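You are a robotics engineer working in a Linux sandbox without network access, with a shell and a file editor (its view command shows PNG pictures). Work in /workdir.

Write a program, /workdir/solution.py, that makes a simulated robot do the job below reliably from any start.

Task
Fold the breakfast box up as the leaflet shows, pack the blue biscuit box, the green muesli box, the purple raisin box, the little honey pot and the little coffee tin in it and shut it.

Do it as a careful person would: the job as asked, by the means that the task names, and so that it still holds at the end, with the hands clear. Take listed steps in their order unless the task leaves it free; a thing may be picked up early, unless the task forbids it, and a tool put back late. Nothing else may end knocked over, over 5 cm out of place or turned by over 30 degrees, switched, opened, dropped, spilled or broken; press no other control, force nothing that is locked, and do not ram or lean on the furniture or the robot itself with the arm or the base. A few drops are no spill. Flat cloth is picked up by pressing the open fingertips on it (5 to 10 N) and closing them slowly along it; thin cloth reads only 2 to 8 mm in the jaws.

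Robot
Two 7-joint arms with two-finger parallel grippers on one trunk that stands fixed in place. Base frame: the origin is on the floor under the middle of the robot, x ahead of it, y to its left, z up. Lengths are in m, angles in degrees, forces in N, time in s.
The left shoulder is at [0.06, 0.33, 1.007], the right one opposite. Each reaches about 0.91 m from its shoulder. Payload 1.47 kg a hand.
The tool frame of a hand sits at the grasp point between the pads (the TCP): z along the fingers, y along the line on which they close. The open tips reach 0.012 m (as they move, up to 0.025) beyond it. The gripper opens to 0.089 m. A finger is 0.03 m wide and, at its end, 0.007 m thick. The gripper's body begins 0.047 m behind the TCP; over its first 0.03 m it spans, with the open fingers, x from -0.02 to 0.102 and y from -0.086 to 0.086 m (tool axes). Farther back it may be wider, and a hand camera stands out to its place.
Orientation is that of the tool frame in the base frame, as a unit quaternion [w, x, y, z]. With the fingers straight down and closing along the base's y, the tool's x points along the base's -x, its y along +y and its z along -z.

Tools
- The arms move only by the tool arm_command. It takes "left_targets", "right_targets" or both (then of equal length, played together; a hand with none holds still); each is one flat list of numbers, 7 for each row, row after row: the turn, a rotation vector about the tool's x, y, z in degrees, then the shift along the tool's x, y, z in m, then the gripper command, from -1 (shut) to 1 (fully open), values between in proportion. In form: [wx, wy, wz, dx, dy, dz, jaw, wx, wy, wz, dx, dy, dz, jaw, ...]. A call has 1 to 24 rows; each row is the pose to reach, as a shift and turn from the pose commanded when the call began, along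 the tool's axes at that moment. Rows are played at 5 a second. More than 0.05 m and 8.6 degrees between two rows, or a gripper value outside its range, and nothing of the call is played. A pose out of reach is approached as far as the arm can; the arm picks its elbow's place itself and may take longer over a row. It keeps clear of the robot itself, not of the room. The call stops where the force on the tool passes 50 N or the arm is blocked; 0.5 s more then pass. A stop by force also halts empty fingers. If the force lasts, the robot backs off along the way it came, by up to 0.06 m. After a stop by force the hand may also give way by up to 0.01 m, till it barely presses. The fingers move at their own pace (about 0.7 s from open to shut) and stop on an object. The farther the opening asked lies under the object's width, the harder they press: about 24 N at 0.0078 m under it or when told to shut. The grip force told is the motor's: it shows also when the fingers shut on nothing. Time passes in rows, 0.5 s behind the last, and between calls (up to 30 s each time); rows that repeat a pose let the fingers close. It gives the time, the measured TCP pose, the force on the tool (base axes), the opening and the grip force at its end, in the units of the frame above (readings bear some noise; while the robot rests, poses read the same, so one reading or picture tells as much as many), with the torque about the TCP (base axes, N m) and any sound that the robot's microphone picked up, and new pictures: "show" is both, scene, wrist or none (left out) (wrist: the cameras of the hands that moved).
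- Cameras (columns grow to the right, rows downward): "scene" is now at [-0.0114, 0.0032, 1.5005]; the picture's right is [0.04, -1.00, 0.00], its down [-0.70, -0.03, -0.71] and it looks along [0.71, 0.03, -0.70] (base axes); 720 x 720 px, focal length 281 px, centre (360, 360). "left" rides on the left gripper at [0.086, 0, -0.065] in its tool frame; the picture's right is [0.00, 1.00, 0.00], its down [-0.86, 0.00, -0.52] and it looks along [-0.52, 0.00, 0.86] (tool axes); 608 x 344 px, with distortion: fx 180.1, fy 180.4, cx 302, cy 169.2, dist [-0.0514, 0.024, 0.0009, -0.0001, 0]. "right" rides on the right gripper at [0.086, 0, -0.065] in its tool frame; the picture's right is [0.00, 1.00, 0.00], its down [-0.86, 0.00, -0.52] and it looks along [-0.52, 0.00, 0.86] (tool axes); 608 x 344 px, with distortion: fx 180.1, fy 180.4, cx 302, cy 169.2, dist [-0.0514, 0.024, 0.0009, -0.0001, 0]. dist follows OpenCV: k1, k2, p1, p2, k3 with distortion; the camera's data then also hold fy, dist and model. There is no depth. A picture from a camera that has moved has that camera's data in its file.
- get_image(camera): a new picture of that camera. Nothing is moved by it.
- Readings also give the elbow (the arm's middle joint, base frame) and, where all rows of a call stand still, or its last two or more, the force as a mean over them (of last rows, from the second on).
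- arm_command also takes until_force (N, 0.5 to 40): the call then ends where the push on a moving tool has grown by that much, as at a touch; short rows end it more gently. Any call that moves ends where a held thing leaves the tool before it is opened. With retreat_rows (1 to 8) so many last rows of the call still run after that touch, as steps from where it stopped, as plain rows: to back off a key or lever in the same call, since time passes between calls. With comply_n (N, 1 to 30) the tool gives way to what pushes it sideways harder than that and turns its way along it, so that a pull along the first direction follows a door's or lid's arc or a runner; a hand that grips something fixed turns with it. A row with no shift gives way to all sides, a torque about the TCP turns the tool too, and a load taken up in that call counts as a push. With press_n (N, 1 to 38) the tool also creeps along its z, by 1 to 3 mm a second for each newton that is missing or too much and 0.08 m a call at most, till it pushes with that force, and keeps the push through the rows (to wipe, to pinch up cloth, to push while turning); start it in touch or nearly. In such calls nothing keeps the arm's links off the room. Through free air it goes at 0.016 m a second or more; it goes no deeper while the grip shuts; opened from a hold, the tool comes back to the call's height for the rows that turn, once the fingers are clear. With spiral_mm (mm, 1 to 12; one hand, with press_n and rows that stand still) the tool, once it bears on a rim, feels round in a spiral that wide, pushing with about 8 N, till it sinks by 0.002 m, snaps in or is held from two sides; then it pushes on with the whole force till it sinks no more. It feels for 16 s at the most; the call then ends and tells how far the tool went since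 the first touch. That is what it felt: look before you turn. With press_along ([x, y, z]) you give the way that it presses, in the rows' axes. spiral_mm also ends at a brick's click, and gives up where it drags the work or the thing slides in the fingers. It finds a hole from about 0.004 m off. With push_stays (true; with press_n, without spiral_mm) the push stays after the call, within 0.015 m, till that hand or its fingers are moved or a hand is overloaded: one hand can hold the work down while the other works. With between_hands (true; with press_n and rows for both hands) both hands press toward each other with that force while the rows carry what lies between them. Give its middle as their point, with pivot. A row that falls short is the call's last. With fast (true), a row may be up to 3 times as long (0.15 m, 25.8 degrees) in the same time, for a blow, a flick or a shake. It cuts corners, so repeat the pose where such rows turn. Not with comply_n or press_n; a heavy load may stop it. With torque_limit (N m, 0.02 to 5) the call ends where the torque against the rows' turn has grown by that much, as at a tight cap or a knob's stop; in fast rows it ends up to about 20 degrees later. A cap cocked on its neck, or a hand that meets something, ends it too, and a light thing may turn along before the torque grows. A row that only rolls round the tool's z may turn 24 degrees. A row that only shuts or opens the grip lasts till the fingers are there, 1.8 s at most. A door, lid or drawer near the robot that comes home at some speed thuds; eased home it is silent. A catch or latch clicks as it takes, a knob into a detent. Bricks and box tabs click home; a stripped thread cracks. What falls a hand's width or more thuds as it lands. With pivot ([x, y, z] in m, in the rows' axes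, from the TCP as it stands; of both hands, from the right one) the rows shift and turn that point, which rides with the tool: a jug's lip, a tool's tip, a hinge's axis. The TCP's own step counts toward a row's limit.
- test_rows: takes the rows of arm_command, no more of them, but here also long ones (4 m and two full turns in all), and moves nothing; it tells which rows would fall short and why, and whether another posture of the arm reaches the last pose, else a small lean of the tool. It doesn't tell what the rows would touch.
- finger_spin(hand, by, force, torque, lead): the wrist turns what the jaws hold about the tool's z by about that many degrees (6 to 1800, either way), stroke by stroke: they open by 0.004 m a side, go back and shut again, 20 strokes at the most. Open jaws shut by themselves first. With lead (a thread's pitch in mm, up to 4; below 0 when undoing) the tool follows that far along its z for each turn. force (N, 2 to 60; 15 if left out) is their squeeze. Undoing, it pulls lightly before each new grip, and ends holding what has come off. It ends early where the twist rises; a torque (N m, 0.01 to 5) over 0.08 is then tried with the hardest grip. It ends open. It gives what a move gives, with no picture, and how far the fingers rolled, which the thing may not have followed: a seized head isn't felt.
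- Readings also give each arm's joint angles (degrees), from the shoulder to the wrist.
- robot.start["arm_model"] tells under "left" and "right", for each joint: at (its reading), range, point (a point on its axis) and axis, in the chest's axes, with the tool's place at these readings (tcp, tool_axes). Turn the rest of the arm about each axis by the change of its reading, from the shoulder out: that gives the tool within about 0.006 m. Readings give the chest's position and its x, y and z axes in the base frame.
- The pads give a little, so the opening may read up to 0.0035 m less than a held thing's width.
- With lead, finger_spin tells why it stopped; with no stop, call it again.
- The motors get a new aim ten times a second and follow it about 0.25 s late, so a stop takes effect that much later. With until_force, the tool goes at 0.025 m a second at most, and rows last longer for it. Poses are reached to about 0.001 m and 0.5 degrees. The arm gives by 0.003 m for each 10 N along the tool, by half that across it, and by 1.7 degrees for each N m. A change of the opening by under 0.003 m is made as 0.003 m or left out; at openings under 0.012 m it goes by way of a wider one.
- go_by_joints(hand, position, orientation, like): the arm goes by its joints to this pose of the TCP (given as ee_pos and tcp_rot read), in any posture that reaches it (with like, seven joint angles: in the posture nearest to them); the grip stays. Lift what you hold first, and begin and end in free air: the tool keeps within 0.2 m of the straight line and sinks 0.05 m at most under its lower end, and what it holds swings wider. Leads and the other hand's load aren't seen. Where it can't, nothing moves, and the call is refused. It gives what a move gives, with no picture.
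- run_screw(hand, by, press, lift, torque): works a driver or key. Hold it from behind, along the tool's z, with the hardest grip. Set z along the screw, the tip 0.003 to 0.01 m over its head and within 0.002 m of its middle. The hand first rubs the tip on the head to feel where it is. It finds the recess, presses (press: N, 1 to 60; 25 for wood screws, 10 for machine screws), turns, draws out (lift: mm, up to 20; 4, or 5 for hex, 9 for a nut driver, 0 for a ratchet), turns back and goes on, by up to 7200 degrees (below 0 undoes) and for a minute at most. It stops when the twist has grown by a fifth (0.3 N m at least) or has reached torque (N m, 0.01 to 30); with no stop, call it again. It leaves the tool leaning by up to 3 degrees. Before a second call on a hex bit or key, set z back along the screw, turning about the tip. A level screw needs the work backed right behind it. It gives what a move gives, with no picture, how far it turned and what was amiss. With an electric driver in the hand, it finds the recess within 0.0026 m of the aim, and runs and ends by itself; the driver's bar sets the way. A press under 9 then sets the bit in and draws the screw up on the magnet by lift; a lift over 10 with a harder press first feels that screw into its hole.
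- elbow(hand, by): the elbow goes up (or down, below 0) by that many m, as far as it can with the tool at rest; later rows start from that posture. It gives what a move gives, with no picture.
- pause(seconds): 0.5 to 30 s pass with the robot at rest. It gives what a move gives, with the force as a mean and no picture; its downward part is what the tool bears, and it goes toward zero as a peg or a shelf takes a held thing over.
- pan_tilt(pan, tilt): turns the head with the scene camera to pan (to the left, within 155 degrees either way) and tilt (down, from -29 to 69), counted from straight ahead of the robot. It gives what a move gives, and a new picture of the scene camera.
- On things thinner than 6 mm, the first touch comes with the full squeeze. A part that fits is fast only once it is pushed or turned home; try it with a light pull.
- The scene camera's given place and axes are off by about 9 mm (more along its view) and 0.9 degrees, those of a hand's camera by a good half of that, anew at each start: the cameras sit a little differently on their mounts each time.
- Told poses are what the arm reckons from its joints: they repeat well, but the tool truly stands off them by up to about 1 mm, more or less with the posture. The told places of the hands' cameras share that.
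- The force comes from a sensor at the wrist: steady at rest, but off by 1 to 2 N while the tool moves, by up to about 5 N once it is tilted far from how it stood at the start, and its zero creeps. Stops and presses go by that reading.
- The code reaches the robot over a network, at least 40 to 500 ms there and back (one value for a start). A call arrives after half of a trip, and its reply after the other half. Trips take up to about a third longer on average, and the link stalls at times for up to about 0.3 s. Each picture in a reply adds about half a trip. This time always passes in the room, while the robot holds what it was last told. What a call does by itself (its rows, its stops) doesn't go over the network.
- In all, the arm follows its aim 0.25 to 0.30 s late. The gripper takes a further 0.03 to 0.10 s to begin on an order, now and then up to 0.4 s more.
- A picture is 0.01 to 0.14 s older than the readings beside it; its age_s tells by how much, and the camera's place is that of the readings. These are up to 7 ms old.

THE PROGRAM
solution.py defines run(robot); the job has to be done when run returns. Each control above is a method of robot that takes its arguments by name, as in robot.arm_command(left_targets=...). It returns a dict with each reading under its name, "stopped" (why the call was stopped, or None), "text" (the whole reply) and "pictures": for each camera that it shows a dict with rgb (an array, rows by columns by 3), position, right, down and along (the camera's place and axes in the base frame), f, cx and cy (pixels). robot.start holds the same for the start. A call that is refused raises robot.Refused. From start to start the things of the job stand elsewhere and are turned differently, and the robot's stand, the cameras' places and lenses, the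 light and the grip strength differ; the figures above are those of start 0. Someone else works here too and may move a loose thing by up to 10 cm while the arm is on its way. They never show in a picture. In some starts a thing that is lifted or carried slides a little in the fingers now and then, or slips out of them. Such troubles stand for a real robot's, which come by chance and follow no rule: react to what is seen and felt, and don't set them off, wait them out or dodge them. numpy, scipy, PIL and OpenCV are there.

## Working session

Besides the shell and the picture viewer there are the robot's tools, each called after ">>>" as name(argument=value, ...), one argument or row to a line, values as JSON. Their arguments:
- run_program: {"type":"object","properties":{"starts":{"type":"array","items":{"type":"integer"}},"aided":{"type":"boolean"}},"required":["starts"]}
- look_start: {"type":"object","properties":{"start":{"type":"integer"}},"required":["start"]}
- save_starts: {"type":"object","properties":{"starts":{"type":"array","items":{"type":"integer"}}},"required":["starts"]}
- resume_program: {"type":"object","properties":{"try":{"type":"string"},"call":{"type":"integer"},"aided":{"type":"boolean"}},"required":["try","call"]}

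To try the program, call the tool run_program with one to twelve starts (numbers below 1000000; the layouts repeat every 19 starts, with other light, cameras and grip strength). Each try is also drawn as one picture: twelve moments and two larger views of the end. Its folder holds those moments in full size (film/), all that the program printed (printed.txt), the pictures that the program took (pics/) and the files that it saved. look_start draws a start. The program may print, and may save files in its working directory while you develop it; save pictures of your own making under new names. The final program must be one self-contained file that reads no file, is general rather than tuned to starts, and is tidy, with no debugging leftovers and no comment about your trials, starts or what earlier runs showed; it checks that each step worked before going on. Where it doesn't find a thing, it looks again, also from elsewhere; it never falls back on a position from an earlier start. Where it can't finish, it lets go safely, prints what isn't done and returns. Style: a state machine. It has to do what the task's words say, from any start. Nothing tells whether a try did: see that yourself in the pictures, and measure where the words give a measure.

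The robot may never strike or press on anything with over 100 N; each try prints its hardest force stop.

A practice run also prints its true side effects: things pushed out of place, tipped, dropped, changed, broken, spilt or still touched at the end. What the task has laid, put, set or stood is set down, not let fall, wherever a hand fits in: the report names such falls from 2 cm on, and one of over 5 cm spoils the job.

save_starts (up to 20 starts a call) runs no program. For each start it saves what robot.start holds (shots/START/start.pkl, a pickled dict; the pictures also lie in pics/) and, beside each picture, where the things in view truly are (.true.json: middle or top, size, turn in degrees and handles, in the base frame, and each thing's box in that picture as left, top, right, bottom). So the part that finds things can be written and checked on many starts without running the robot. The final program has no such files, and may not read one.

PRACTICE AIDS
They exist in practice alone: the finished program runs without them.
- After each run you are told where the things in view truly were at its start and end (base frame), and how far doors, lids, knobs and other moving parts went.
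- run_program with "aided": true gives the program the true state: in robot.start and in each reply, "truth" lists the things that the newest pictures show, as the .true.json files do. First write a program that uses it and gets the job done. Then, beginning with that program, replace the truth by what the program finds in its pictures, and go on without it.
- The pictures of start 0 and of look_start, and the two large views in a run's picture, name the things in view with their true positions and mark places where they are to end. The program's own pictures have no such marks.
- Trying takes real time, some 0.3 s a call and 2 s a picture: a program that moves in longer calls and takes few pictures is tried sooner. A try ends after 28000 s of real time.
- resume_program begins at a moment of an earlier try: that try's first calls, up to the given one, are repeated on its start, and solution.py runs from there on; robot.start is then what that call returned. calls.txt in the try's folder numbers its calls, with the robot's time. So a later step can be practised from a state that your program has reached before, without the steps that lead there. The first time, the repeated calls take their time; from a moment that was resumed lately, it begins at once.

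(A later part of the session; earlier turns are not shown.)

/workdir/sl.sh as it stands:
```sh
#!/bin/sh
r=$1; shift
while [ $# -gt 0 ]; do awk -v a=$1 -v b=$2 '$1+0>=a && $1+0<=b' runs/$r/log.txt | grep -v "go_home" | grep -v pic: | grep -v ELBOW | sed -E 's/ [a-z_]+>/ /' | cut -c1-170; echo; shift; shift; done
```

```bash
cd /workdir && wc -l src/*.py && cat src/a_base.py
```

```text
  358 src/a_base.py
  444 src/b_vision.py
  421 src/c_plans.py
  513 src/d_job.py
  208 src/e_states.py
 1944 total
"""Folds the breakfast box, packs the five things into it and shuts it.

Lengths are in m and angles in degrees. The box frame lies on the table under
the middle of the box's base: x runs along the front wall, y toward the lid.
"""
import re
from collections import Counter, namedtuple
from contextlib import suppress
from functools import cache, partial
from itertools import groupby, islice, product

import cv2
import numpy as np
from scipy.optimize import least_squares
from scipy.spatial.distance import cdist
from scipy.spatial.transform import Rotation


class Trouble(Exception):
    """A step did not come out as it should."""


class Lost(Trouble):
    """The thing in the hand has left the fingers."""


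class GiveUp(Trouble):
    """Trying again is of no use."""


# ---------------------------------------------------------------- geometry

UP = np.array([0.0, 0.0, 1.0])


def sind(angle):
    return np.sin(np.radians(angle))


def cosd(angle):
    return np.cos(np.radians(angle))


def wrap(angle, period=360):
    return (angle + period / 2) % period - period / 2


def unit(vector):
    return np.asarray(vector, float) / np.linalg.norm(vector)


def heading(azimuth):
    return np.array([cosd(azimuth), sind(azimuth), 0.0])


def bearing(vector):
    return np.degrees(np.arctan2(vector[1], vector[0]))


def turn(vector):
    """The matrix of a rotation vector in degrees."""
    return Rotation.from_rotvec(np.radians(vector)).as_matrix()


def turn_vector(matrix):
    return np.degrees(Rotation.from_matrix(matrix).as_rotvec())


def attitude(camera, lean=0.0, toward=0.0):
    """Fingers down, the camera on the side `camera`, the hand leaning `toward`."""
    upright = np.column_stack([heading(camera), heading(camera - 90), -UP])
    return turn(lean * heading(toward + 90)) @ upright


def split_attitude(axes):
    """The camera's side and the rotation vector of the lean."""
    axis = np.cross(UP, -axes[:, 2])
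    size = np.linalg.norm(axis)
    lean = axis / max(size, 1e-9) * np.degrees(np.arctan2(size, -axes[2, 2]))
    return bearing(turn(-lean) @ axes[:, 0]), lean


class Frame:
    """Where a thing stands: a point under it and its turn about the vertical."""

    def __init__(self, x, y, z, yaw):
        self.origin = np.array([x, y, z], float)
        self.yaw = float(yaw)
        self.axes = turn(yaw * UP)

    def world(self, points):
        return self.origin + np.asarray(points, float) @ self.axes.T

    def local(self, points):
        return (np.asarray(points, float) - self.origin) @ self.axes

    def moved(self, dx=0.0, dy=0.0, dyaw=0.0, dz=0.0):
        return Frame(*(self.origin + [dx, dy, dz]), self.yaw + dyaw)

    def toward(self, other, share):
        dx, dy, _ = (other.origin - self.origin) * share
        return self.moved(dx, dy, wrap(other.yaw - self.yaw) * share)

    def pose(self, tip, axes, width=0.0):
        """A hand's pose from its fingertips' middle and attitude in this frame."""
        return pose_at(self.world(tip), self.axes @ axes, width)


# ---------------------------------------------------------------- the arms

OPEN = 0.089
FINGER_HALF_WIDTH = 0.015
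FINGER_END = 0.0063
REACH = 0.71
ROLL_RANGE = 160
SIDEWAYS = {'left': 1, 'right': -1}
OTHER = {'left': 'right', 'right': 'left'}

Pose = namedtuple('Pose', 'tcp axes width')


def tip_length(width):
    """How far the fingertips reach beyond the TCP at this opening."""
    return np.sqrt(0.055 ** 2 - (width / 2 - 0.009) ** 2) - 0.0299


def pose_at(tip, axes, width):
    return Pose(tip - axes[:, 2] * tip_length(width), axes, width)


def tip_of(pose):
    return pose.tcp + pose.axes[:, 2] * tip_length(pose.width)


def shifted(pose, shift):
    return pose._replace(tcp=pose.tcp + shift)


def drawn_back(pose, distance):
    return shifted(pose, -distance * pose.axes[:, 2])


def is_near(pose, other, distance, angle):
    return (np.linalg.norm(pose.tcp - other.tcp) < distance
            and np.linalg.norm(turn_vector(pose.axes.T @ other.axes)) < angle)


def shoulder(hand):
    return np.array([0.06, 0.33 * SIDEWAYS[hand], 1.007])


def pressing(hand, pose, push):
    """The pose to aim at so that the arm, which gives, presses down at `pose` with about `push` newtons."""
    return shifted(pose, -push * (0.00033 * unit((pose.tcp - shoulder(hand)) * [1, 1, 0]) + 0.0007 * UP))


def wrist_of(pose):
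    return pose.tcp - 0.265 * pose.axes[:, 2]


def stretch(hand, pose):
    return np.linalg.norm(wrist_of(pose) - shoulder(hand))


def roll(hand, pose):
    """How far the camera is turned from the side that faces away from the shoulder."""
    return wrap(split_attitude(pose.axes)[0] - bearing(wrist_of(pose) - shoulder(hand)))


def comfort(hand, poses):
    """The room, in m, that these poses leave to the arm's limits; below 0 it can't do them."""
    rolls = np.unwrap([roll(hand, pose) for pose in poses], period=360)
    return min(REACH - max(stretch(hand, pose) for pose in poses),
               0.002 * (ROLL_RANGE - np.abs(rolls).max()))


def rows_through(start, poses, step):
    """Straight pieces from `start` through the poses, cut into rows of `step` at the most."""
    rows, step_turn = [], min(8.0, 700 * step)
    for goal in poses:
        shift, swing = goal.tcp - start.tcp, turn_vector(start.axes.T @ goal.axes)
        count = int(np.ceil(max(1, np.linalg.norm(shift) / step, np.linalg.norm(swing) / step_turn)))
        rows += [Pose(start.tcp + shift * share, start.axes @ turn(swing * share), goal.width)
                 for share in np.linspace(0, 1, count + 1)[1:]]
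        start = goal
    return rows


def swing_through(hand, start, goal):
    """Poses from `start` to `goal` that roll the wrist the way its range allows."""
    (side, lean), (goal_side, goal_lean) = split_attitude(start.axes), split_attitude(goal.axes)
    swing = wrap(goal_side - side)
    swing += 360 * np.round((roll(hand, goal) - roll(hand, start) - swing) / 360)
    tip = tip_of(start._replace(width=goal.width))
    shift = tip_of(goal) - tip
    count = int(1 + max((abs(swing) + np.linalg.norm(goal_lean - lean)) / 7.9, np.linalg.norm(shift) / 0.1))
    return [pose_at(tip + shift * share,
                    turn(lean + (goal_lean - lean) * share) @ attitude(side + swing * share), goal.width)
            for share in np.linspace(0, 1, count + 1)[1:]]


class Arms:
    """Moves the hands through absolute poses and keeps the newest readings."""

    def __init__(self, robot):
        self.robot = robot
        self.readings = dict(robot.start)
        self.aim = {hand: self.measured(hand) for hand in SIDEWAYS}
        self.carrying = None
        self.clicks = 0

    def measured(self, hand):
        w, x, y, z = self.readings[hand + '_tcp_rot']
        return Pose(np.array(self.readings[hand + '_ee_pos']),
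                    Rotation.from_quat([x, y, z, w]).as_matrix(), self.width(hand))

    def width(self, hand):
        return min(self.readings[hand + '_grip_width'], OPEN)

    def force(self, hand):
        return np.array(self.readings[hand + '_contact_force'])

    def elbow_lean(self, hand):
        """How far the elbow is swung aside from its highest place."""
        along = unit(wrist_of(self.measured(hand)) - shoulder(hand))
        bend, highest = (unit(np.cross(along, way)) for way in (self.readings[hand + '_elbow'] - shoulder(hand), UP))
        return np.degrees(np.arccos(np.clip(bend @ highest, -1, 1)))

    def note(self, reply):
        self.readings.update(reply)
        self.clicks += sum(line.count('click') for line in reply['text'].splitlines() if line.startswith('heard'))
        return reply

    def pause(self, seconds):
        self.note(self.robot.pause(seconds=seconds))

    def aim_at_measured(self, hand):
        self.aim[hand] = self.measured(hand)._replace(width=self.aim[hand].width)

    def command(self, rows, **options):
        """One call with a list of poses for each hand; gives the reason of a stop."""
        targets = {}
        for hand, poses in rows.items():
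            tcp, axes, _ = self.aim[hand]
            targets[hand + '_targets'] = [
                float(value) for pose in poses
                for value in (*turn_vector(axes.T @ pose.axes), *(axes.T @ (pose.tcp - tcp)),
                              np.clip(2 * pose.width / OPEN - 1, -1, 1))]
        reply = self.note(self.robot.arm_command(**targets, show='none', **options))
        for hand, poses in rows.items():
            self.aim[hand] = poses[-1]
        if 'is now the measured' in reply['text']:
            for hand in SIDEWAYS:
                self.aim_at_measured(hand)
        elif reply['stopped']:
            for hand in rows:
                self.aim_at_measured(hand)
        return reply['stopped']

    def play(self, rows):
        """Plays rows to their end. A card that springs out of the fingers only interrupts them."""
        interruptions = 0
        while any(rows.values()):
            before = dict(self.aim)
            count = min(24, max(map(len, rows.values())))
            part = {hand: (poses + [poses[-1] if poses else before[hand]] * count)[:count]
                    for hand, poses in rows.items()}
            stop = self.command(part)
            if not stop:
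                rows = {hand: poses[count:] for hand, poses in rows.items()}
                continue
            if 'left the' in stop and self.carrying:
                raise Lost(f'the {self.carrying} slipped out of the fingers')
            interruptions += 1
            if 'left the' not in stop or interruptions > 8:
                raise Trouble(stop)
            row = re.search(r'row (\d+)', stop)
            done = min(int(row.group(1)), count) - 1 if row else count - 1
            rest = {hand: rows.get(hand, [])[done:] or [part.get(hand, [before[hand]])[-1]] for hand in SIDEWAYS}
            rows = {hand: rows_through(self.aim[hand], poses[:1], 0.04) + poses[1:] for hand, poses in rest.items()}

    def move(self, hand, poses, step=0.04):
        self.play({hand: rows_through(self.aim[hand], poses, step)})

    def move_both(self, left, right, step=0.01):
        """Both hands in step, through pairs of poses."""
        rows = {'left': [], 'right': []}
        last = dict(self.aim)
        for pair in zip(left, right):
            pieces = {hand: rows_through(last[hand], [goal], step) for hand, goal in zip(rows, pair)}
            count = max(map(len, pieces.values()))
            for hand, piece in pieces.items():
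                rows[hand] += piece + piece[-1:] * (count - len(piece))
                last[hand] = piece[-1]
        self.play(rows)

    def route(self, hand, goal, level):
        """Up to fingertip height `level`, across, and down to the goal, with a rest at each corner."""
        start = self.aim[hand]
        above_start, above_goal = (shifted(pose, UP * max(0.0, level - tip_of(pose)[2])) for pose in (start, goal))
        poses = [above_start] * 2 if above_start.tcp[2] > start.tcp[2] + 0.002 else []
        poses += swing_through(hand, above_start, above_goal) + [above_goal]
        return poses + [goal] * 2 if above_goal.tcp[2] > goal.tcp[2] + 0.002 else poses

    def travel(self, hand, goal, level):
        """Goes through free air, keeps the elbow up and makes sure that the hand has arrived."""
        self.move(hand, self.route(hand, goal, level), 0.045)
        if self.elbow_lean(hand) > 25:
            self.note(self.robot.elbow(hand=hand, by=0.3))
        for _ in range(2):
            if is_near(self.measured(hand), goal, 0.0018, 1.2):
                return
            self.aim_at_measured(hand)
            self.move(hand, [goal] * 2)
        if not is_near(self.measured(hand), goal, 0.003, 3):
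            self.aim_at_measured(hand)
            raise Trouble(f'the {hand} hand does not get to its place')

    def feel(self, hand, goal, force):
        """Goes slowly toward the goal; tells whether the hand met something on the way."""
        distance = np.linalg.norm(goal.tcp - self.aim[hand].tcp)
        stop = self.command({hand: rows_through(self.aim[hand], [goal], max(0.004, distance / 23))},
                            until_force=force)
        if stop and 'left the' in stop and self.carrying:
            raise Lost(f'the {self.carrying} slipped out of the fingers')
        return bool(stop)

    def bear(self, hand, poses, force, step):
        """Comes down at the first pose till it presses with this force, and keeps that depth through the others."""
        unloaded, push = self.force(hand)[2], force
        for _ in range(6):
            self.move(hand, [pressing(hand, poses[0], push)] * 2, 0.004)
            missing = force - (self.force(hand)[2] - unloaded)
            if abs(missing) < 0.8 + 0.12 * force:
                break
            push += 0.8 * missing
        if missing > 0.8 * force:
            raise Trouble(f'the {hand} hand finds nothing to press on')
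        self.move(hand, [pressing(hand, pose, push) for pose in poses[1:]], step)

    @staticmethod
    def home(hand):
        """A pose beside the robot, out of the head camera's sight of the table."""
        return pose_at(np.array([0.3, 0.42 * SIDEWAYS[hand], 0.96]), attitude(0), OPEN)

    def take_posture(self, hand):
        """Goes home by the joints, with the elbow up."""
        goal = self.home(hand)
        x, y, z, w = Rotation.from_matrix(goal.axes).as_quat()
        try:
            self.note(self.robot.go_by_joints(
                hand=hand, position=goal.tcp.tolist(), orientation=[float(w), float(x), float(y), float(z)],
                like=[-20.0, -30.0, 0.0, 140.0, 0.0, 75.0, -20.0]))
            self.aim[hand] = goal._replace(width=self.aim[hand].width)
        except self.robot.Refused:
            self.travel(hand, goal, 0.0)
```

```bash
cd /workdir && ./sl.sh 053_start141 264 275 | cut -c1-260
```

```text
265 travel l(165,466,104) F(0,0,0) w88
267 travel l(165,466,104) F(0,0,0) w88
268 feel l(165,467,14) F(0,0,0) w88
269 carry l(165,467,8) F(0,0,1) w70
270 carry l(180,1,37) F(0,0,0) w70 box(-1,-1,-0;1,0) biscuit(179,0,37;-179,0) BW=41  ## left hand out of reach, approached as far as the arm can: row 23 (row 23: the arm 
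271 carry l(178,3,65) F(0,0,0) w70 biscuit(178,3,66;-179,0)  ## left hand out of reach, approached as far as the arm can: row 2 (row 2: the arm is stretched; short by 0.0
272 feel l(178,3,8) F(0,0,0) w70 biscuit(178,3,9;-179,0)  ## stopped in row 17 (left hand): touch
273 set_down l(177,5,90) F(0,0,0) w76
```

```bash
cd /workdir && cat src/d_job.py
```

```text
# ---------------------------------------------------------------- weighing plans

AMPLE = 0.012


def key_poses(poses, every=5):
    return poses[:-1:every] + poses[-1:]


def room_of(plan, table, needed=-np.inf):
    """The least margin, in m, that a plan leaves to the arms' limits, anything tall and the table's edge."""
    room = np.inf
    for move in plan:
        for hand, poses in move.paths.items():
            poses = key_poses(poses)
            room = min(room, comfort(hand, poses))
            for pose in poses:
                if room < needed:
                    return room
                balls = hand_balls(hand, pose)
                room = min(room, table.clearance(balls[:-3]) - 0.005)
                if tip_of(pose)[2] < table.height + 0.003:
                    room = min(room, balls[[0, 4], 0].min() - table.front + 0.008)
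    return room


def best_plan(plans, room):
    """The first plan with ample room, or else the one with the most, if it has any."""
    most, best = 0.0, None
    for plan in plans:
        margin = room(plan, most)
        if margin >= AMPLE:
            return plan
        if margin >= most:
            most, best = margin, plan
    return best


def swept_by(plan):
    """The balls that the hands fill while they carry out a plan."""
    return np.vstack([hand_balls(hand, pose)[:8] for move in plan for hand, poses in move.paths.items()
                      for pose in key_poses(poses, 2)])


def lies_at(thing, place, goal, distance):
    return (np.linalg.norm((place.origin - goal.origin)[:2]) < distance
            and (thing.round or abs(wrap(place.yaw - goal.yaw, 180)) < 12))


def frames_between(start, goal, swing, lead):
    """Frames from `start` to `goal`; with `lead` above 0 the slide comes before the turn, below 0 after it."""
    shift = goal.origin - start.origin
    count = int(4 + (1 + abs(lead)) * max(abs(swing) / 4, np.linalg.norm(shift) / 0.012))

    def timed(share, early):
        return np.clip(share * (1 + abs(lead)) - max(0, -early), 0, 1)

    return [start.moved(*(shift * timed(share, lead))[:2], swing * timed(share, -lead))
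            for share in np.linspace(0, 1, count)]


# ---------------------------------------------------------------- the job

HEAD_TILT = 52
USUAL_TABLE_HEIGHT = 0.74
SIDE_UP = 68
OVER_WALL = 0.068
PAD_GIVE = 0.0003


class Job:
    """What is known of the table, the box and the things, and the means to look at them and move them."""

    def __init__(self, robot):
        self.robot = robot
        self.arms = Arms(robot)
        self.cameras = {name: Camera(name) for name in ('scene', *SIDEWAYS)}
        self.table = None
        self.box = None
        self.angles = dict(FLAT)
        self.expected = {}
        self.places = {}
        self.packed = set()
        self.locked = False
        self.seen = False
        self.tries = Counter()

    def count(self, task, most):
        self.tries[task] += 1
        if self.tries[task] > most:
            raise GiveUp(f'no headway with the {task}')

    # ---- looking

    def picture(self, camera):
        return View(self.cameras[camera], self.robot.get_image(camera=camera)['pictures'][camera])

    def level(self):
        """A fingertip height that clears the box."""
        corners = np.vstack(panel_corners(self.angles) + panel_corners({**self.angles, **self.expected}))
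        return self.table.height + max(0.075, corners[:, 2].max() + 0.035)

    def go_home(self, but=None):
        for hand in sorted(SIDEWAYS, key=lambda hand: -tip_of(self.arms.aim[hand])[2]):
            if hand != but and np.linalg.norm(self.arms.aim[hand].tcp - Arms.home(hand).tcp) > 0.02:
                self.arms.travel(hand, Arms.home(hand), self.level() + 0.03)

    def head_views(self):
        """Pictures of the table with the hands out of the way: straight ahead first, then from aside."""
        self.go_home()
        yield self.picture('scene')
        for pan in (25, -25):
            self.arms.note(self.robot.pan_tilt(pan=pan, tilt=HEAD_TILT))
            view = self.picture('scene')
            self.arms.note(self.robot.pan_tilt(pan=0, tilt=HEAD_TILT))
            yield view

    def find_box(self):
        grid = Grid((0.2, -0.75), (1.1, 0.75), 0.005)
        for view in self.head_views():
            for angles in ({**self.angles, **self.expected}, self.angles):
                box = search_box(view, grid, self.table.height, angles, self.box)
                if box:
                    self.box, _ = fit_box([view], box, angles)
                    return view
        raise Trouble('the box is nowhere to be seen')

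    def looking_height(self):
        """It clears the box; the wings of the raised lid are in the picture only from higher up."""
        least = 0.32 if any('wing' in name for name in self.expected) else 0.21
        return max(least, self.level() - self.table.height + 0.02)

    def view_of_box(self, hand, camera, height):
        """A picture from above the box, or as near to that as the hand gets."""
        middle = self.box.world([0.0, 0.04, 0.0])
        inward = unit((shoulder(hand) - middle) * [1, 1, 0]) @ self.box.axes
        plans = ([travel(hand, looking_pose(self.box, ([0.0, 0.04, 0.0] + inward * back)[:2], camera, height))]
                 for back in np.arange(0, 0.3, 0.02))
        plan = best_plan(plans, self.room)
        if not plan:
            return None
        self.arms.travel(hand, plan[0].paths[hand][0], self.level() + 0.03)
        return self.picture(hand)

    def look_at_box(self):
        """Finds the box's frame and the angles of the creases that were worked on last."""
        height = self.looking_height()
        sprung = ['back wall'] if self.locked else ['right side', 'left side']
        sprung += ['lid', 'flap'] if self.angles['lid'] else []
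        likely = {**{name: self.angles[name] for name in sprung}, **self.expected}
        for _ in range(3):
            hand, camera = max(product(SIDEWAYS, (0, 180)), key=lambda choice: self.room(
                [travel(choice[0], looking_pose(self.box, (0.0, 0.04), choice[1], height))]))
            self.go_home(but=hand)
            view = self.view_of_box(hand, camera, height)
            if view:
                box, _ = max((fit_box([view], self.box, {**self.angles, **change}) for change in (likely, {})),
                             key=lambda fit: fit[1])
                angles = fit_angles(view, box, self.angles, likely)
                box, share = fit_box([view], box, angles, spans=(0.005, 0.003))
                if share > 0.55:
                    self.box, self.angles, self.expected = box, angles, {}
                    return view
            self.find_box()
        raise Trouble('the box does not look as it should')

    def searching_views(self):
        """Pictures from the head, then from each hand over the box and over its half of the table."""
        yield from self.head_views()
        for hand, camera in product(SIDEWAYS, (0, 180) if self.locked else ()):
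            self.go_home(but=hand)
            if view := self.view_of_box(hand, camera, self.looking_height()):
                yield view
        for hand, y in product(SIDEWAYS, (0.42, 0.15)):
            spots = (Frame(x, y * SIDEWAYS[hand], self.table.height, 0.0) for x in (0.58, 0.5, 0.42))
            plan = best_plan(([travel(hand, looking_pose(spot, (0.0, 0.0), 0, 0.26))] for spot in spots), self.room)
            if plan:
                self.go_home(but=hand)
                self.arms.travel(hand, plan[0].paths[hand][0], self.level() + 0.03)
                yield self.picture(hand)

    def spot(self, view, thing, grid, floor, allowed=True):
        """Looks for a thing away from the places of the others."""
        for other, place in self.places.items():
            if other != thing:
                allowed = allowed & (np.linalg.norm(grid.points(floor) - place.origin, axis=-1) > 0.03)
        return find_thing(view, thing, grid, floor, allowed)

    def unplaced(self):
        return [thing for thing in THINGS if thing not in self.places]

    def look_into_box(self, view, things):
        grid = Grid(self.box.origin - 0.16, self.box.origin + 0.16, 0.001)
        inside = (np.abs(self.box.local(grid.points(0))[..., :2]) < (0.09, 0.05)).all(axis=-1)
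        for thing in things:
            if place := self.spot(view, thing, grid, self.table.height + CARD, inside):
                self.places[thing] = place
                self.packed.add(thing)

    def look_over_table(self, view, known):
        """A place that is known stays as it is while the picture agrees with it or the box hides it."""
        grid = Grid((0.28, -0.7), (1.0, 0.7), 0.002)
        points = grid.points(self.table.height)
        allowed = (points[..., 0] > self.table.front - 0.01) & (Table.grid.look_up(self.table.free, points) > 0.012)
        if self.locked:
            allowed &= (np.abs(self.box.local(points)[..., :2]) > (0.11, 0.075)).any(axis=-1)
        for thing in self.unplaced():
            place, old = self.spot(view, thing, grid, self.table.height, allowed), known.get(thing)
            if old and (lies_at(thing, place, old, 0.012) if place else self.box_hides(view, thing, old)):
                place = old
            if place:
                self.places[thing] = place
                self.packed.discard(thing)

    def box_hides(self, view, thing, place):
        points = self.box.local(thing_balls(thing, place)[:, :3])
        return (first_hit(fold_up(self.angles), self.box.local(view.eye()), points) < 1).any()

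    def look_for_things(self, from_above):
        """Sees which things lie in the box and where the others are."""
        loose = {thing: place for thing, place in self.places.items() if thing not in self.packed}
        self.places = {}
        if self.locked:
            self.look_into_box(from_above, [thing for thing in THINGS if thing not in loose])
        views = self.searching_views()
        while self.unplaced() and (view := next(views, None)):
            if self.locked and view.camera.on_hand:
                self.look_into_box(view, self.unplaced())
            self.look_over_table(view, loose)

    def look_closely(self, hand, thing):
        """Corrects a thing's place from where the hand is, or else from higher up; tells whether it is there."""
        origin, pose = self.places[thing].origin, self.arms.aim[hand]
        grid = Grid(origin - 0.12, origin + 0.12, 0.0008)
        place = self.spot(self.picture(hand), thing, grid, origin[2])
        if not place:
            self.arms.move(hand, [shifted(pose, 0.08 * UP + 0.04 * unit(shoulder(hand) - pose.tcp))] * 3)
            place = self.spot(self.picture(hand), thing, grid, origin[2])
        if place:
            self.places[thing] = place
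        return bool(place)

    def look(self):
        if not self.seen:
            view = self.look_at_box()
            if self.angles['back wall'] + self.angles['lid'] < 115:
                self.look_for_things(view)
            self.seen = True

    def is_shut(self):
        return self.angles['back wall'] > 78 and self.angles['lid'] > 80

    def feel_table(self):
        """The table's height, by a touch on the middle of the blank."""
        plans = ([travel(hand, self.box.pose([0.0, 0.0, 0.05], attitude(camera)))]
                 for hand, camera in product(SIDEWAYS, (0, 90, -90, 180)))
        plan = best_plan(plans, self.room)
        if not plan:
            raise Trouble('no hand gets at the blank')
        (hand, (above,)), = plan[0].paths.items()
        self.perform(plan)
        if not self.arms.feel(hand, shifted(above, -0.09 * UP), 3):
            raise Trouble('the table is not where it seemed to be')
        self.arms.bear(hand, [self.arms.aim[hand]], 8, 0.004)
        height = tip_of(self.arms.measured(hand)._replace(width=0.0))[2] - CARD + PAD_GIVE
        self.arms.move(hand, [above], 0.02)
        return height

    # ---- moving

    def room(self, plan, needed=-np.inf):
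        return room_of(plan, self.table, needed)

    def room_to_carry(self, thing, box, plan, needed=-np.inf):
        """The margin of a carrying plan, also to the box at `box` and, for the load, to the table's edge."""
        room = self.room(plan, needed)
        if room < needed:
            return room
        (hand, poses), = plan[3].paths.items()
        path = rows_through(poses[0], poses, 0.025)
        tips = np.array([tip_of(pose) for pose in path])
        walls = box_balls(box, self.angles)
        walls = walls[walls[:, 2] > self.table.height + 0.012]
        if not len(walls):
            return room
        balls = [hand_balls(hand, pose)[:-3] for pose in path]
        if thing in self.packed:
            return min(room, gap_between(np.vstack(balls), walls) + 0.008)
        low = tips[tips[:, 2] < self.table.height + CARRY_HEIGHT + 0.015]
        balls.append(np.column_stack([low, np.full(len(low), thing.length / 2 + 0.003)]))
        nearest = min(self.table.front + 0.015, tips[0, 0] - AMPLE)
        return min(room, gap_between(np.vstack(balls), walls), tips[:, 0].min() - nearest)

    def perform(self, plan):
        self.seen = False
        arms = self.arms
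        for move in plan:
            (hand, poses), *_ = move.paths.items()
            if move.kind == 'travel':
                near = np.linalg.norm((poses[0].tcp - arms.aim[hand].tcp)[:2]) < 0.03
                arms.travel(hand, poses[0], 0.0 if near else self.level())
            elif move.kind == 'feel':
                if arms.feel(hand, poses[0], 5):
                    raise Trouble(f'something is in the way of the {hand} hand')
            elif move.kind == 'bear':
                arms.bear(hand, poses, move.force, move.step)
            elif move.kind == 'together':
                arms.move_both(move.paths['left'], move.paths['right'], move.step)
            else:
                arms.move(hand, poses, move.step)
            if move.wait:
                arms.pause(move.wait)
            if move.grip and not max(0.001, move.grip - 0.0045) < arms.width(hand) < move.grip + 0.003:
                raise Trouble(f'the {hand} hand has not got hold')

    def set_down(self, hand, opened):
        """Lowers the load till it rests and lets it go, unless it comes to rest much too high."""
        arms = self.arms
        arms.feel(hand, shifted(opened, -0.005 * UP)._replace(width=arms.aim[hand].width), 2.5)
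        if arms.measured(hand).tcp[2] > opened.tcp[2] + 0.025:
            return False
        arms.carrying = None
        opened = arms.aim[hand]._replace(width=opened.width)
        arms.move(hand, [opened] * 3 + [shifted(opened, 0.08 * UP)], 0.02)
        return True

    def carry(self, thing, plan):
        """Carries out a carrying plan; where the thing cannot be set down, it is taken back."""
        (hand, (opened,)), = plan[4].paths.items()
        del self.places[thing]
        self.perform(plan[:3])
        self.arms.carrying = thing.name
        self.perform(plan[3:4])
        if not self.set_down(hand, opened):
            self.arms.move(hand, plan[3].paths[hand][::-1], 0.025)
            self.set_down(hand, plan[1].paths[hand][0])
            raise Trouble(f'something is in the way of the {thing.name}')

    def move_thing(self, thing, plans):
        """Looks at a thing from near by and carries it by the best of `plans(place)`; tells whether there was one."""
        looked_from = None
        for _ in range(4):
            place = self.places[thing]
            plan = best_plan(plans(place), lambda plan, needed: self.room_to_carry(thing, self.box, plan, needed))
            if not plan:
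                return looked_from is not None
            (hand, (pose,)), = plan[0].paths.items()
            if looked_from and looked_from[0] == hand and is_near(pose, looked_from[1], 0.012, 15):
                self.carry(thing, plan)
                return True
            self.count(thing.name, 30)
            self.go_home(but=hand)
            self.perform(plan[:1])
            looked_from = hand, pose
            if not self.look_closely(hand, thing):
                break
        del self.places[thing]
        raise Trouble(f'the {thing.name} is not where it was')

    def grips(self, thing, place, box=None, upright=False):
        """The hands and attitudes that can take a thing beside the others and the box, the plainest first."""
        others = [thing_balls(other, at) for other, at in self.places.items() if other != thing]
        others = np.vstack(others + ([box_balls(box, self.angles)] if box else []) + [np.zeros((1, 4))])
        cameras = range(0, 360, 30) if thing.round else (90, -90) if upright else (90, -90, 0, 180)
        hands = sorted(SIDEWAYS, key=lambda hand: np.linalg.norm(place.origin - shoulder(hand)))
        for hand, lean in product(hands, (0,) if upright else (0, 15, -15, 30, -30)):
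            for camera in sorted(cameras, key=lambda camera: abs(
                    roll(hand, gripping(thing, place, attitude(camera))) + 40)):
                axes = attitude(camera, lean, camera)
                plan = taking_plan(hand, thing, place, axes)
                if self.room(plan, 0) >= 0 and gap_between(swept_by(plan), others) > -0.005:
                    yield hand, camera, axes

    def park(self, thing, zone):
        """Puts a thing aside, out of `zone` and of the place where the box is worked on; tells whether it can."""
        station = self.station()
        later = np.array([(*station.world([x, y, 0]), 0.1) for x in (-0.14, 0, 0.14)
                          for y in np.arange(-0.16, 0.33, 0.06)]
                         + [(*self.box.toward(station, share).origin, 0.3) for share in (0, 0.5, 1)])
        others = np.array([at.origin for other, at in self.places.items() if other != thing]).reshape(-1, 3)
        bare = cv2.erode(self.table.bare.astype(np.uint8), disc(0.06 / Table.grid.cell))

        def plans(place):
            spots = [np.array([x, y, self.table.height]) for x in np.arange(0.36, 0.8, 0.03)
                     for y in np.arange(-0.54, 0.55, 0.03)]
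            spots = [spot for spot in spots if Table.grid.look_up(bare, spot)
                     and (np.linalg.norm(others - spot, axis=1) > 0.105).all()
                     and gap_between(np.array([[*spot, 0.045]]), zone) > 0.01]
            spots.sort(key=lambda spot: np.linalg.norm(spot - place.origin)
                       - 20 * min(0.0, gap_between(np.array([[*spot, 0.045]]), later)))
            grips = [grip for _, of_hand in groupby(self.grips(thing, place, self.box), key=lambda grip: grip[0])
                     for grip in islice(of_hand, 4)]
            for spot, (hand, _, axes), swing in product(spots[:80], grips, (0, 40, -40, 80, -80)):
                goal = Frame(*spot, place.yaw + swing)
                if any(self.room(taking_plan(hand, thing, goal, attitude(camera)), AMPLE) >= AMPLE
                       for camera in (90, -90)):
                    yield carrying_plan(hand, thing, place, axes, [goal.moved(dz=CARRY_HEIGHT)], goal)

        return self.move_thing(thing, plans)

    def clear(self, zone):
        """Parks a thing that lies in the zone; tells whether the zone was clear already."""
        for thing, place in self.places.items():
            if thing not in self.packed and gap_between(thing_balls(thing, place), zone) < 0.008:
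                if not self.park(thing, zone):
                    raise Trouble(f'there is no way to move the {thing.name}')
                return False
        return True

    def station(self):
        """The box's frame at which both hands get at it best: lengthwise ahead, with the lid to the left."""
        return Frame(max(0.49, self.table.front + 0.125), -0.1, self.table.height, 0.0)

    def swept_by_box(self, frames):
        outline = box_balls(Frame(0, 0, 0, 0), self.angles)[::3]
        return np.vstack([np.column_stack([frame.world(outline[:, :3]), outline[:, 3]]) for frame in frames])

    def leg(self, start, goal):
        """A plan that steers the box from `start` to `goal` by a wall that stands, and the frames on the way.

        A blank that is still flat is dragged a part of the way.
        """
        walls = [FRONT_WALL] if self.locked else []
        if self.angles['back wall'] < 20:
            walls += [side_wall(sign) for sign, side in SIDE_NAME.items() if self.angles[side + ' side'] > SIDE_UP]

        def steerings():
            nearest = wrap(goal.yaw - start.yaw)
            needed = min(0.015, self.table.clearance(self.swept_by_box([start])) - 0.002)
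            for swing, lead in product((nearest, nearest - 360 * np.sign(nearest)), (0, 1, -1)):
                frames = frames_between(start, goal, swing, lead)
                if abs(swing) < 240 and self.table.clearance(self.swept_by_box(frames[2:])) > needed:
                    for wall, hand, camera in product(walls, SIDEWAYS, (1, -1)):
                        yield steering_plan(hand, start, wall, camera, frames, 0.028), frames

        def drags():
            shift = goal.origin - start.origin
            shift *= 0.06 / max(0.06, np.linalg.norm(shift))
            for y, hand, camera in product((0.0, 0.1, 0.18, -0.1), SIDEWAYS, (0, 90, 180, -90)):
                yield (dragging_plan(hand, start, (0.0, y), camera, shift),
                       [start.moved(*(shift * share)[:2]) for share in (0, 0.5, 1)])

        return best_plan(steerings() if walls else drags(), lambda leg, needed: self.room(leg[0], needed))

    def first_of_two_legs(self, goal):
        """A leg to a frame halfway round, from which another one leads to `goal`."""
        nearest = wrap(goal.yaw - self.box.yaw)
        for swing, spot in product((nearest, nearest - 360 * np.sign(nearest)), (goal, self.box, self.station())):
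            halfway = Frame(*spot.origin, self.box.yaw + swing / 2)
            if abs(swing) > 20 and self.leg(halfway, goal) and (leg := self.leg(self.box, halfway)):
                return leg
        return None

    def bring_box(self, room_at, yaws, near):
        """Takes the box toward another frame, near `near`, with ample `room_at(frame)`; tells whether there is one."""
        x, y, z = self.station().origin
        goals = [Frame(x + dx, y + dy, z, yaw) for dx in (0, 0.02, -0.02, 0.04, 0.06, 0.08)
                 for dy in (0, 0.03, -0.03, 0.06, -0.06, 0.1, -0.1, 0.14, 0.18) for yaw in yaws]
        goals = [goal for goal in goals
                 if np.linalg.norm(goal.origin - self.box.origin) > 0.01 or abs(wrap(goal.yaw - self.box.yaw)) > 7]
        goals.sort(key=lambda goal: np.linalg.norm(goal.origin - near.origin) + 0.001 * abs(wrap(goal.yaw - near.yaw)))

        @cache
        def margin(goal):
            clearance = self.table.clearance(box_balls(goal, self.angles)) - 0.01
            return (min(clearance, room_at(goal)) if clearance > 0 else clearance) - 0.004

        for leg_to in (lambda goal: self.leg(self.box, goal), self.first_of_two_legs):
            goal = best_plan(goals, lambda goal, needed: margin(goal) if margin(goal) < needed or leg_to(goal) else -1)
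            if goal:
                plan, frames = leg_to(goal)
                if self.clear(np.vstack([self.swept_by_box(frames), swept_by(plan)])):
                    self.count('moving of the box', 25)
                    self.box = frames[-1]
                    self.perform(plan)
                return True
        return False

    def work(self, task, plans, expected, yaws=(0,)):
        """Carries out one of `plans(box)`, which should leave the angles `expected`, or else makes room for it."""
        def room_at(box):
            plan = best_plan(plans(box), self.room)
            return self.room(plan) if plan else -1

        plan = np.abs(wrap(np.array(yaws) - self.box.yaw)).min() < 10 and best_plan(plans(self.box), self.room)
        if not plan:
            if not self.bring_box(room_at, yaws, self.station()):
                raise Trouble('there is no place where the hands get at the box')
        elif self.clear(np.vstack([swept_by(plan), box_balls(self.box, self.angles)])):
            self.count(task, 5)
            try:
                self.perform(plan)
            finally:
                self.expected = expected

    def recover(self):
        """Sets down what is held, lets go and takes both hands out of the way."""
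        arms = self.arms
        self.seen = False
        for hand in SIDEWAYS:
            arms.aim_at_measured(hand)
        for hand in sorted(SIDEWAYS, key=lambda hand: arms.aim[hand].axes[2, 2], reverse=True):
            if np.linalg.norm(arms.aim[hand].tcp - Arms.home(hand).tcp) < 0.02:
                continue
            loaded, arms.carrying = arms.carrying and arms.width(hand) > 0.025, None
            if loaded:
                arms.feel(hand, shifted(arms.aim[hand], UP * (self.table.height - tip_of(arms.aim[hand])[2])), 2.5)
            opened = arms.aim[hand]._replace(width=min(OPEN, arms.width(hand) + 0.012))
            arms.move(hand, [opened] * 3 + [drawn_back(opened, 0.07)], 0.015)
        if self.table:
            self.go_home()
```

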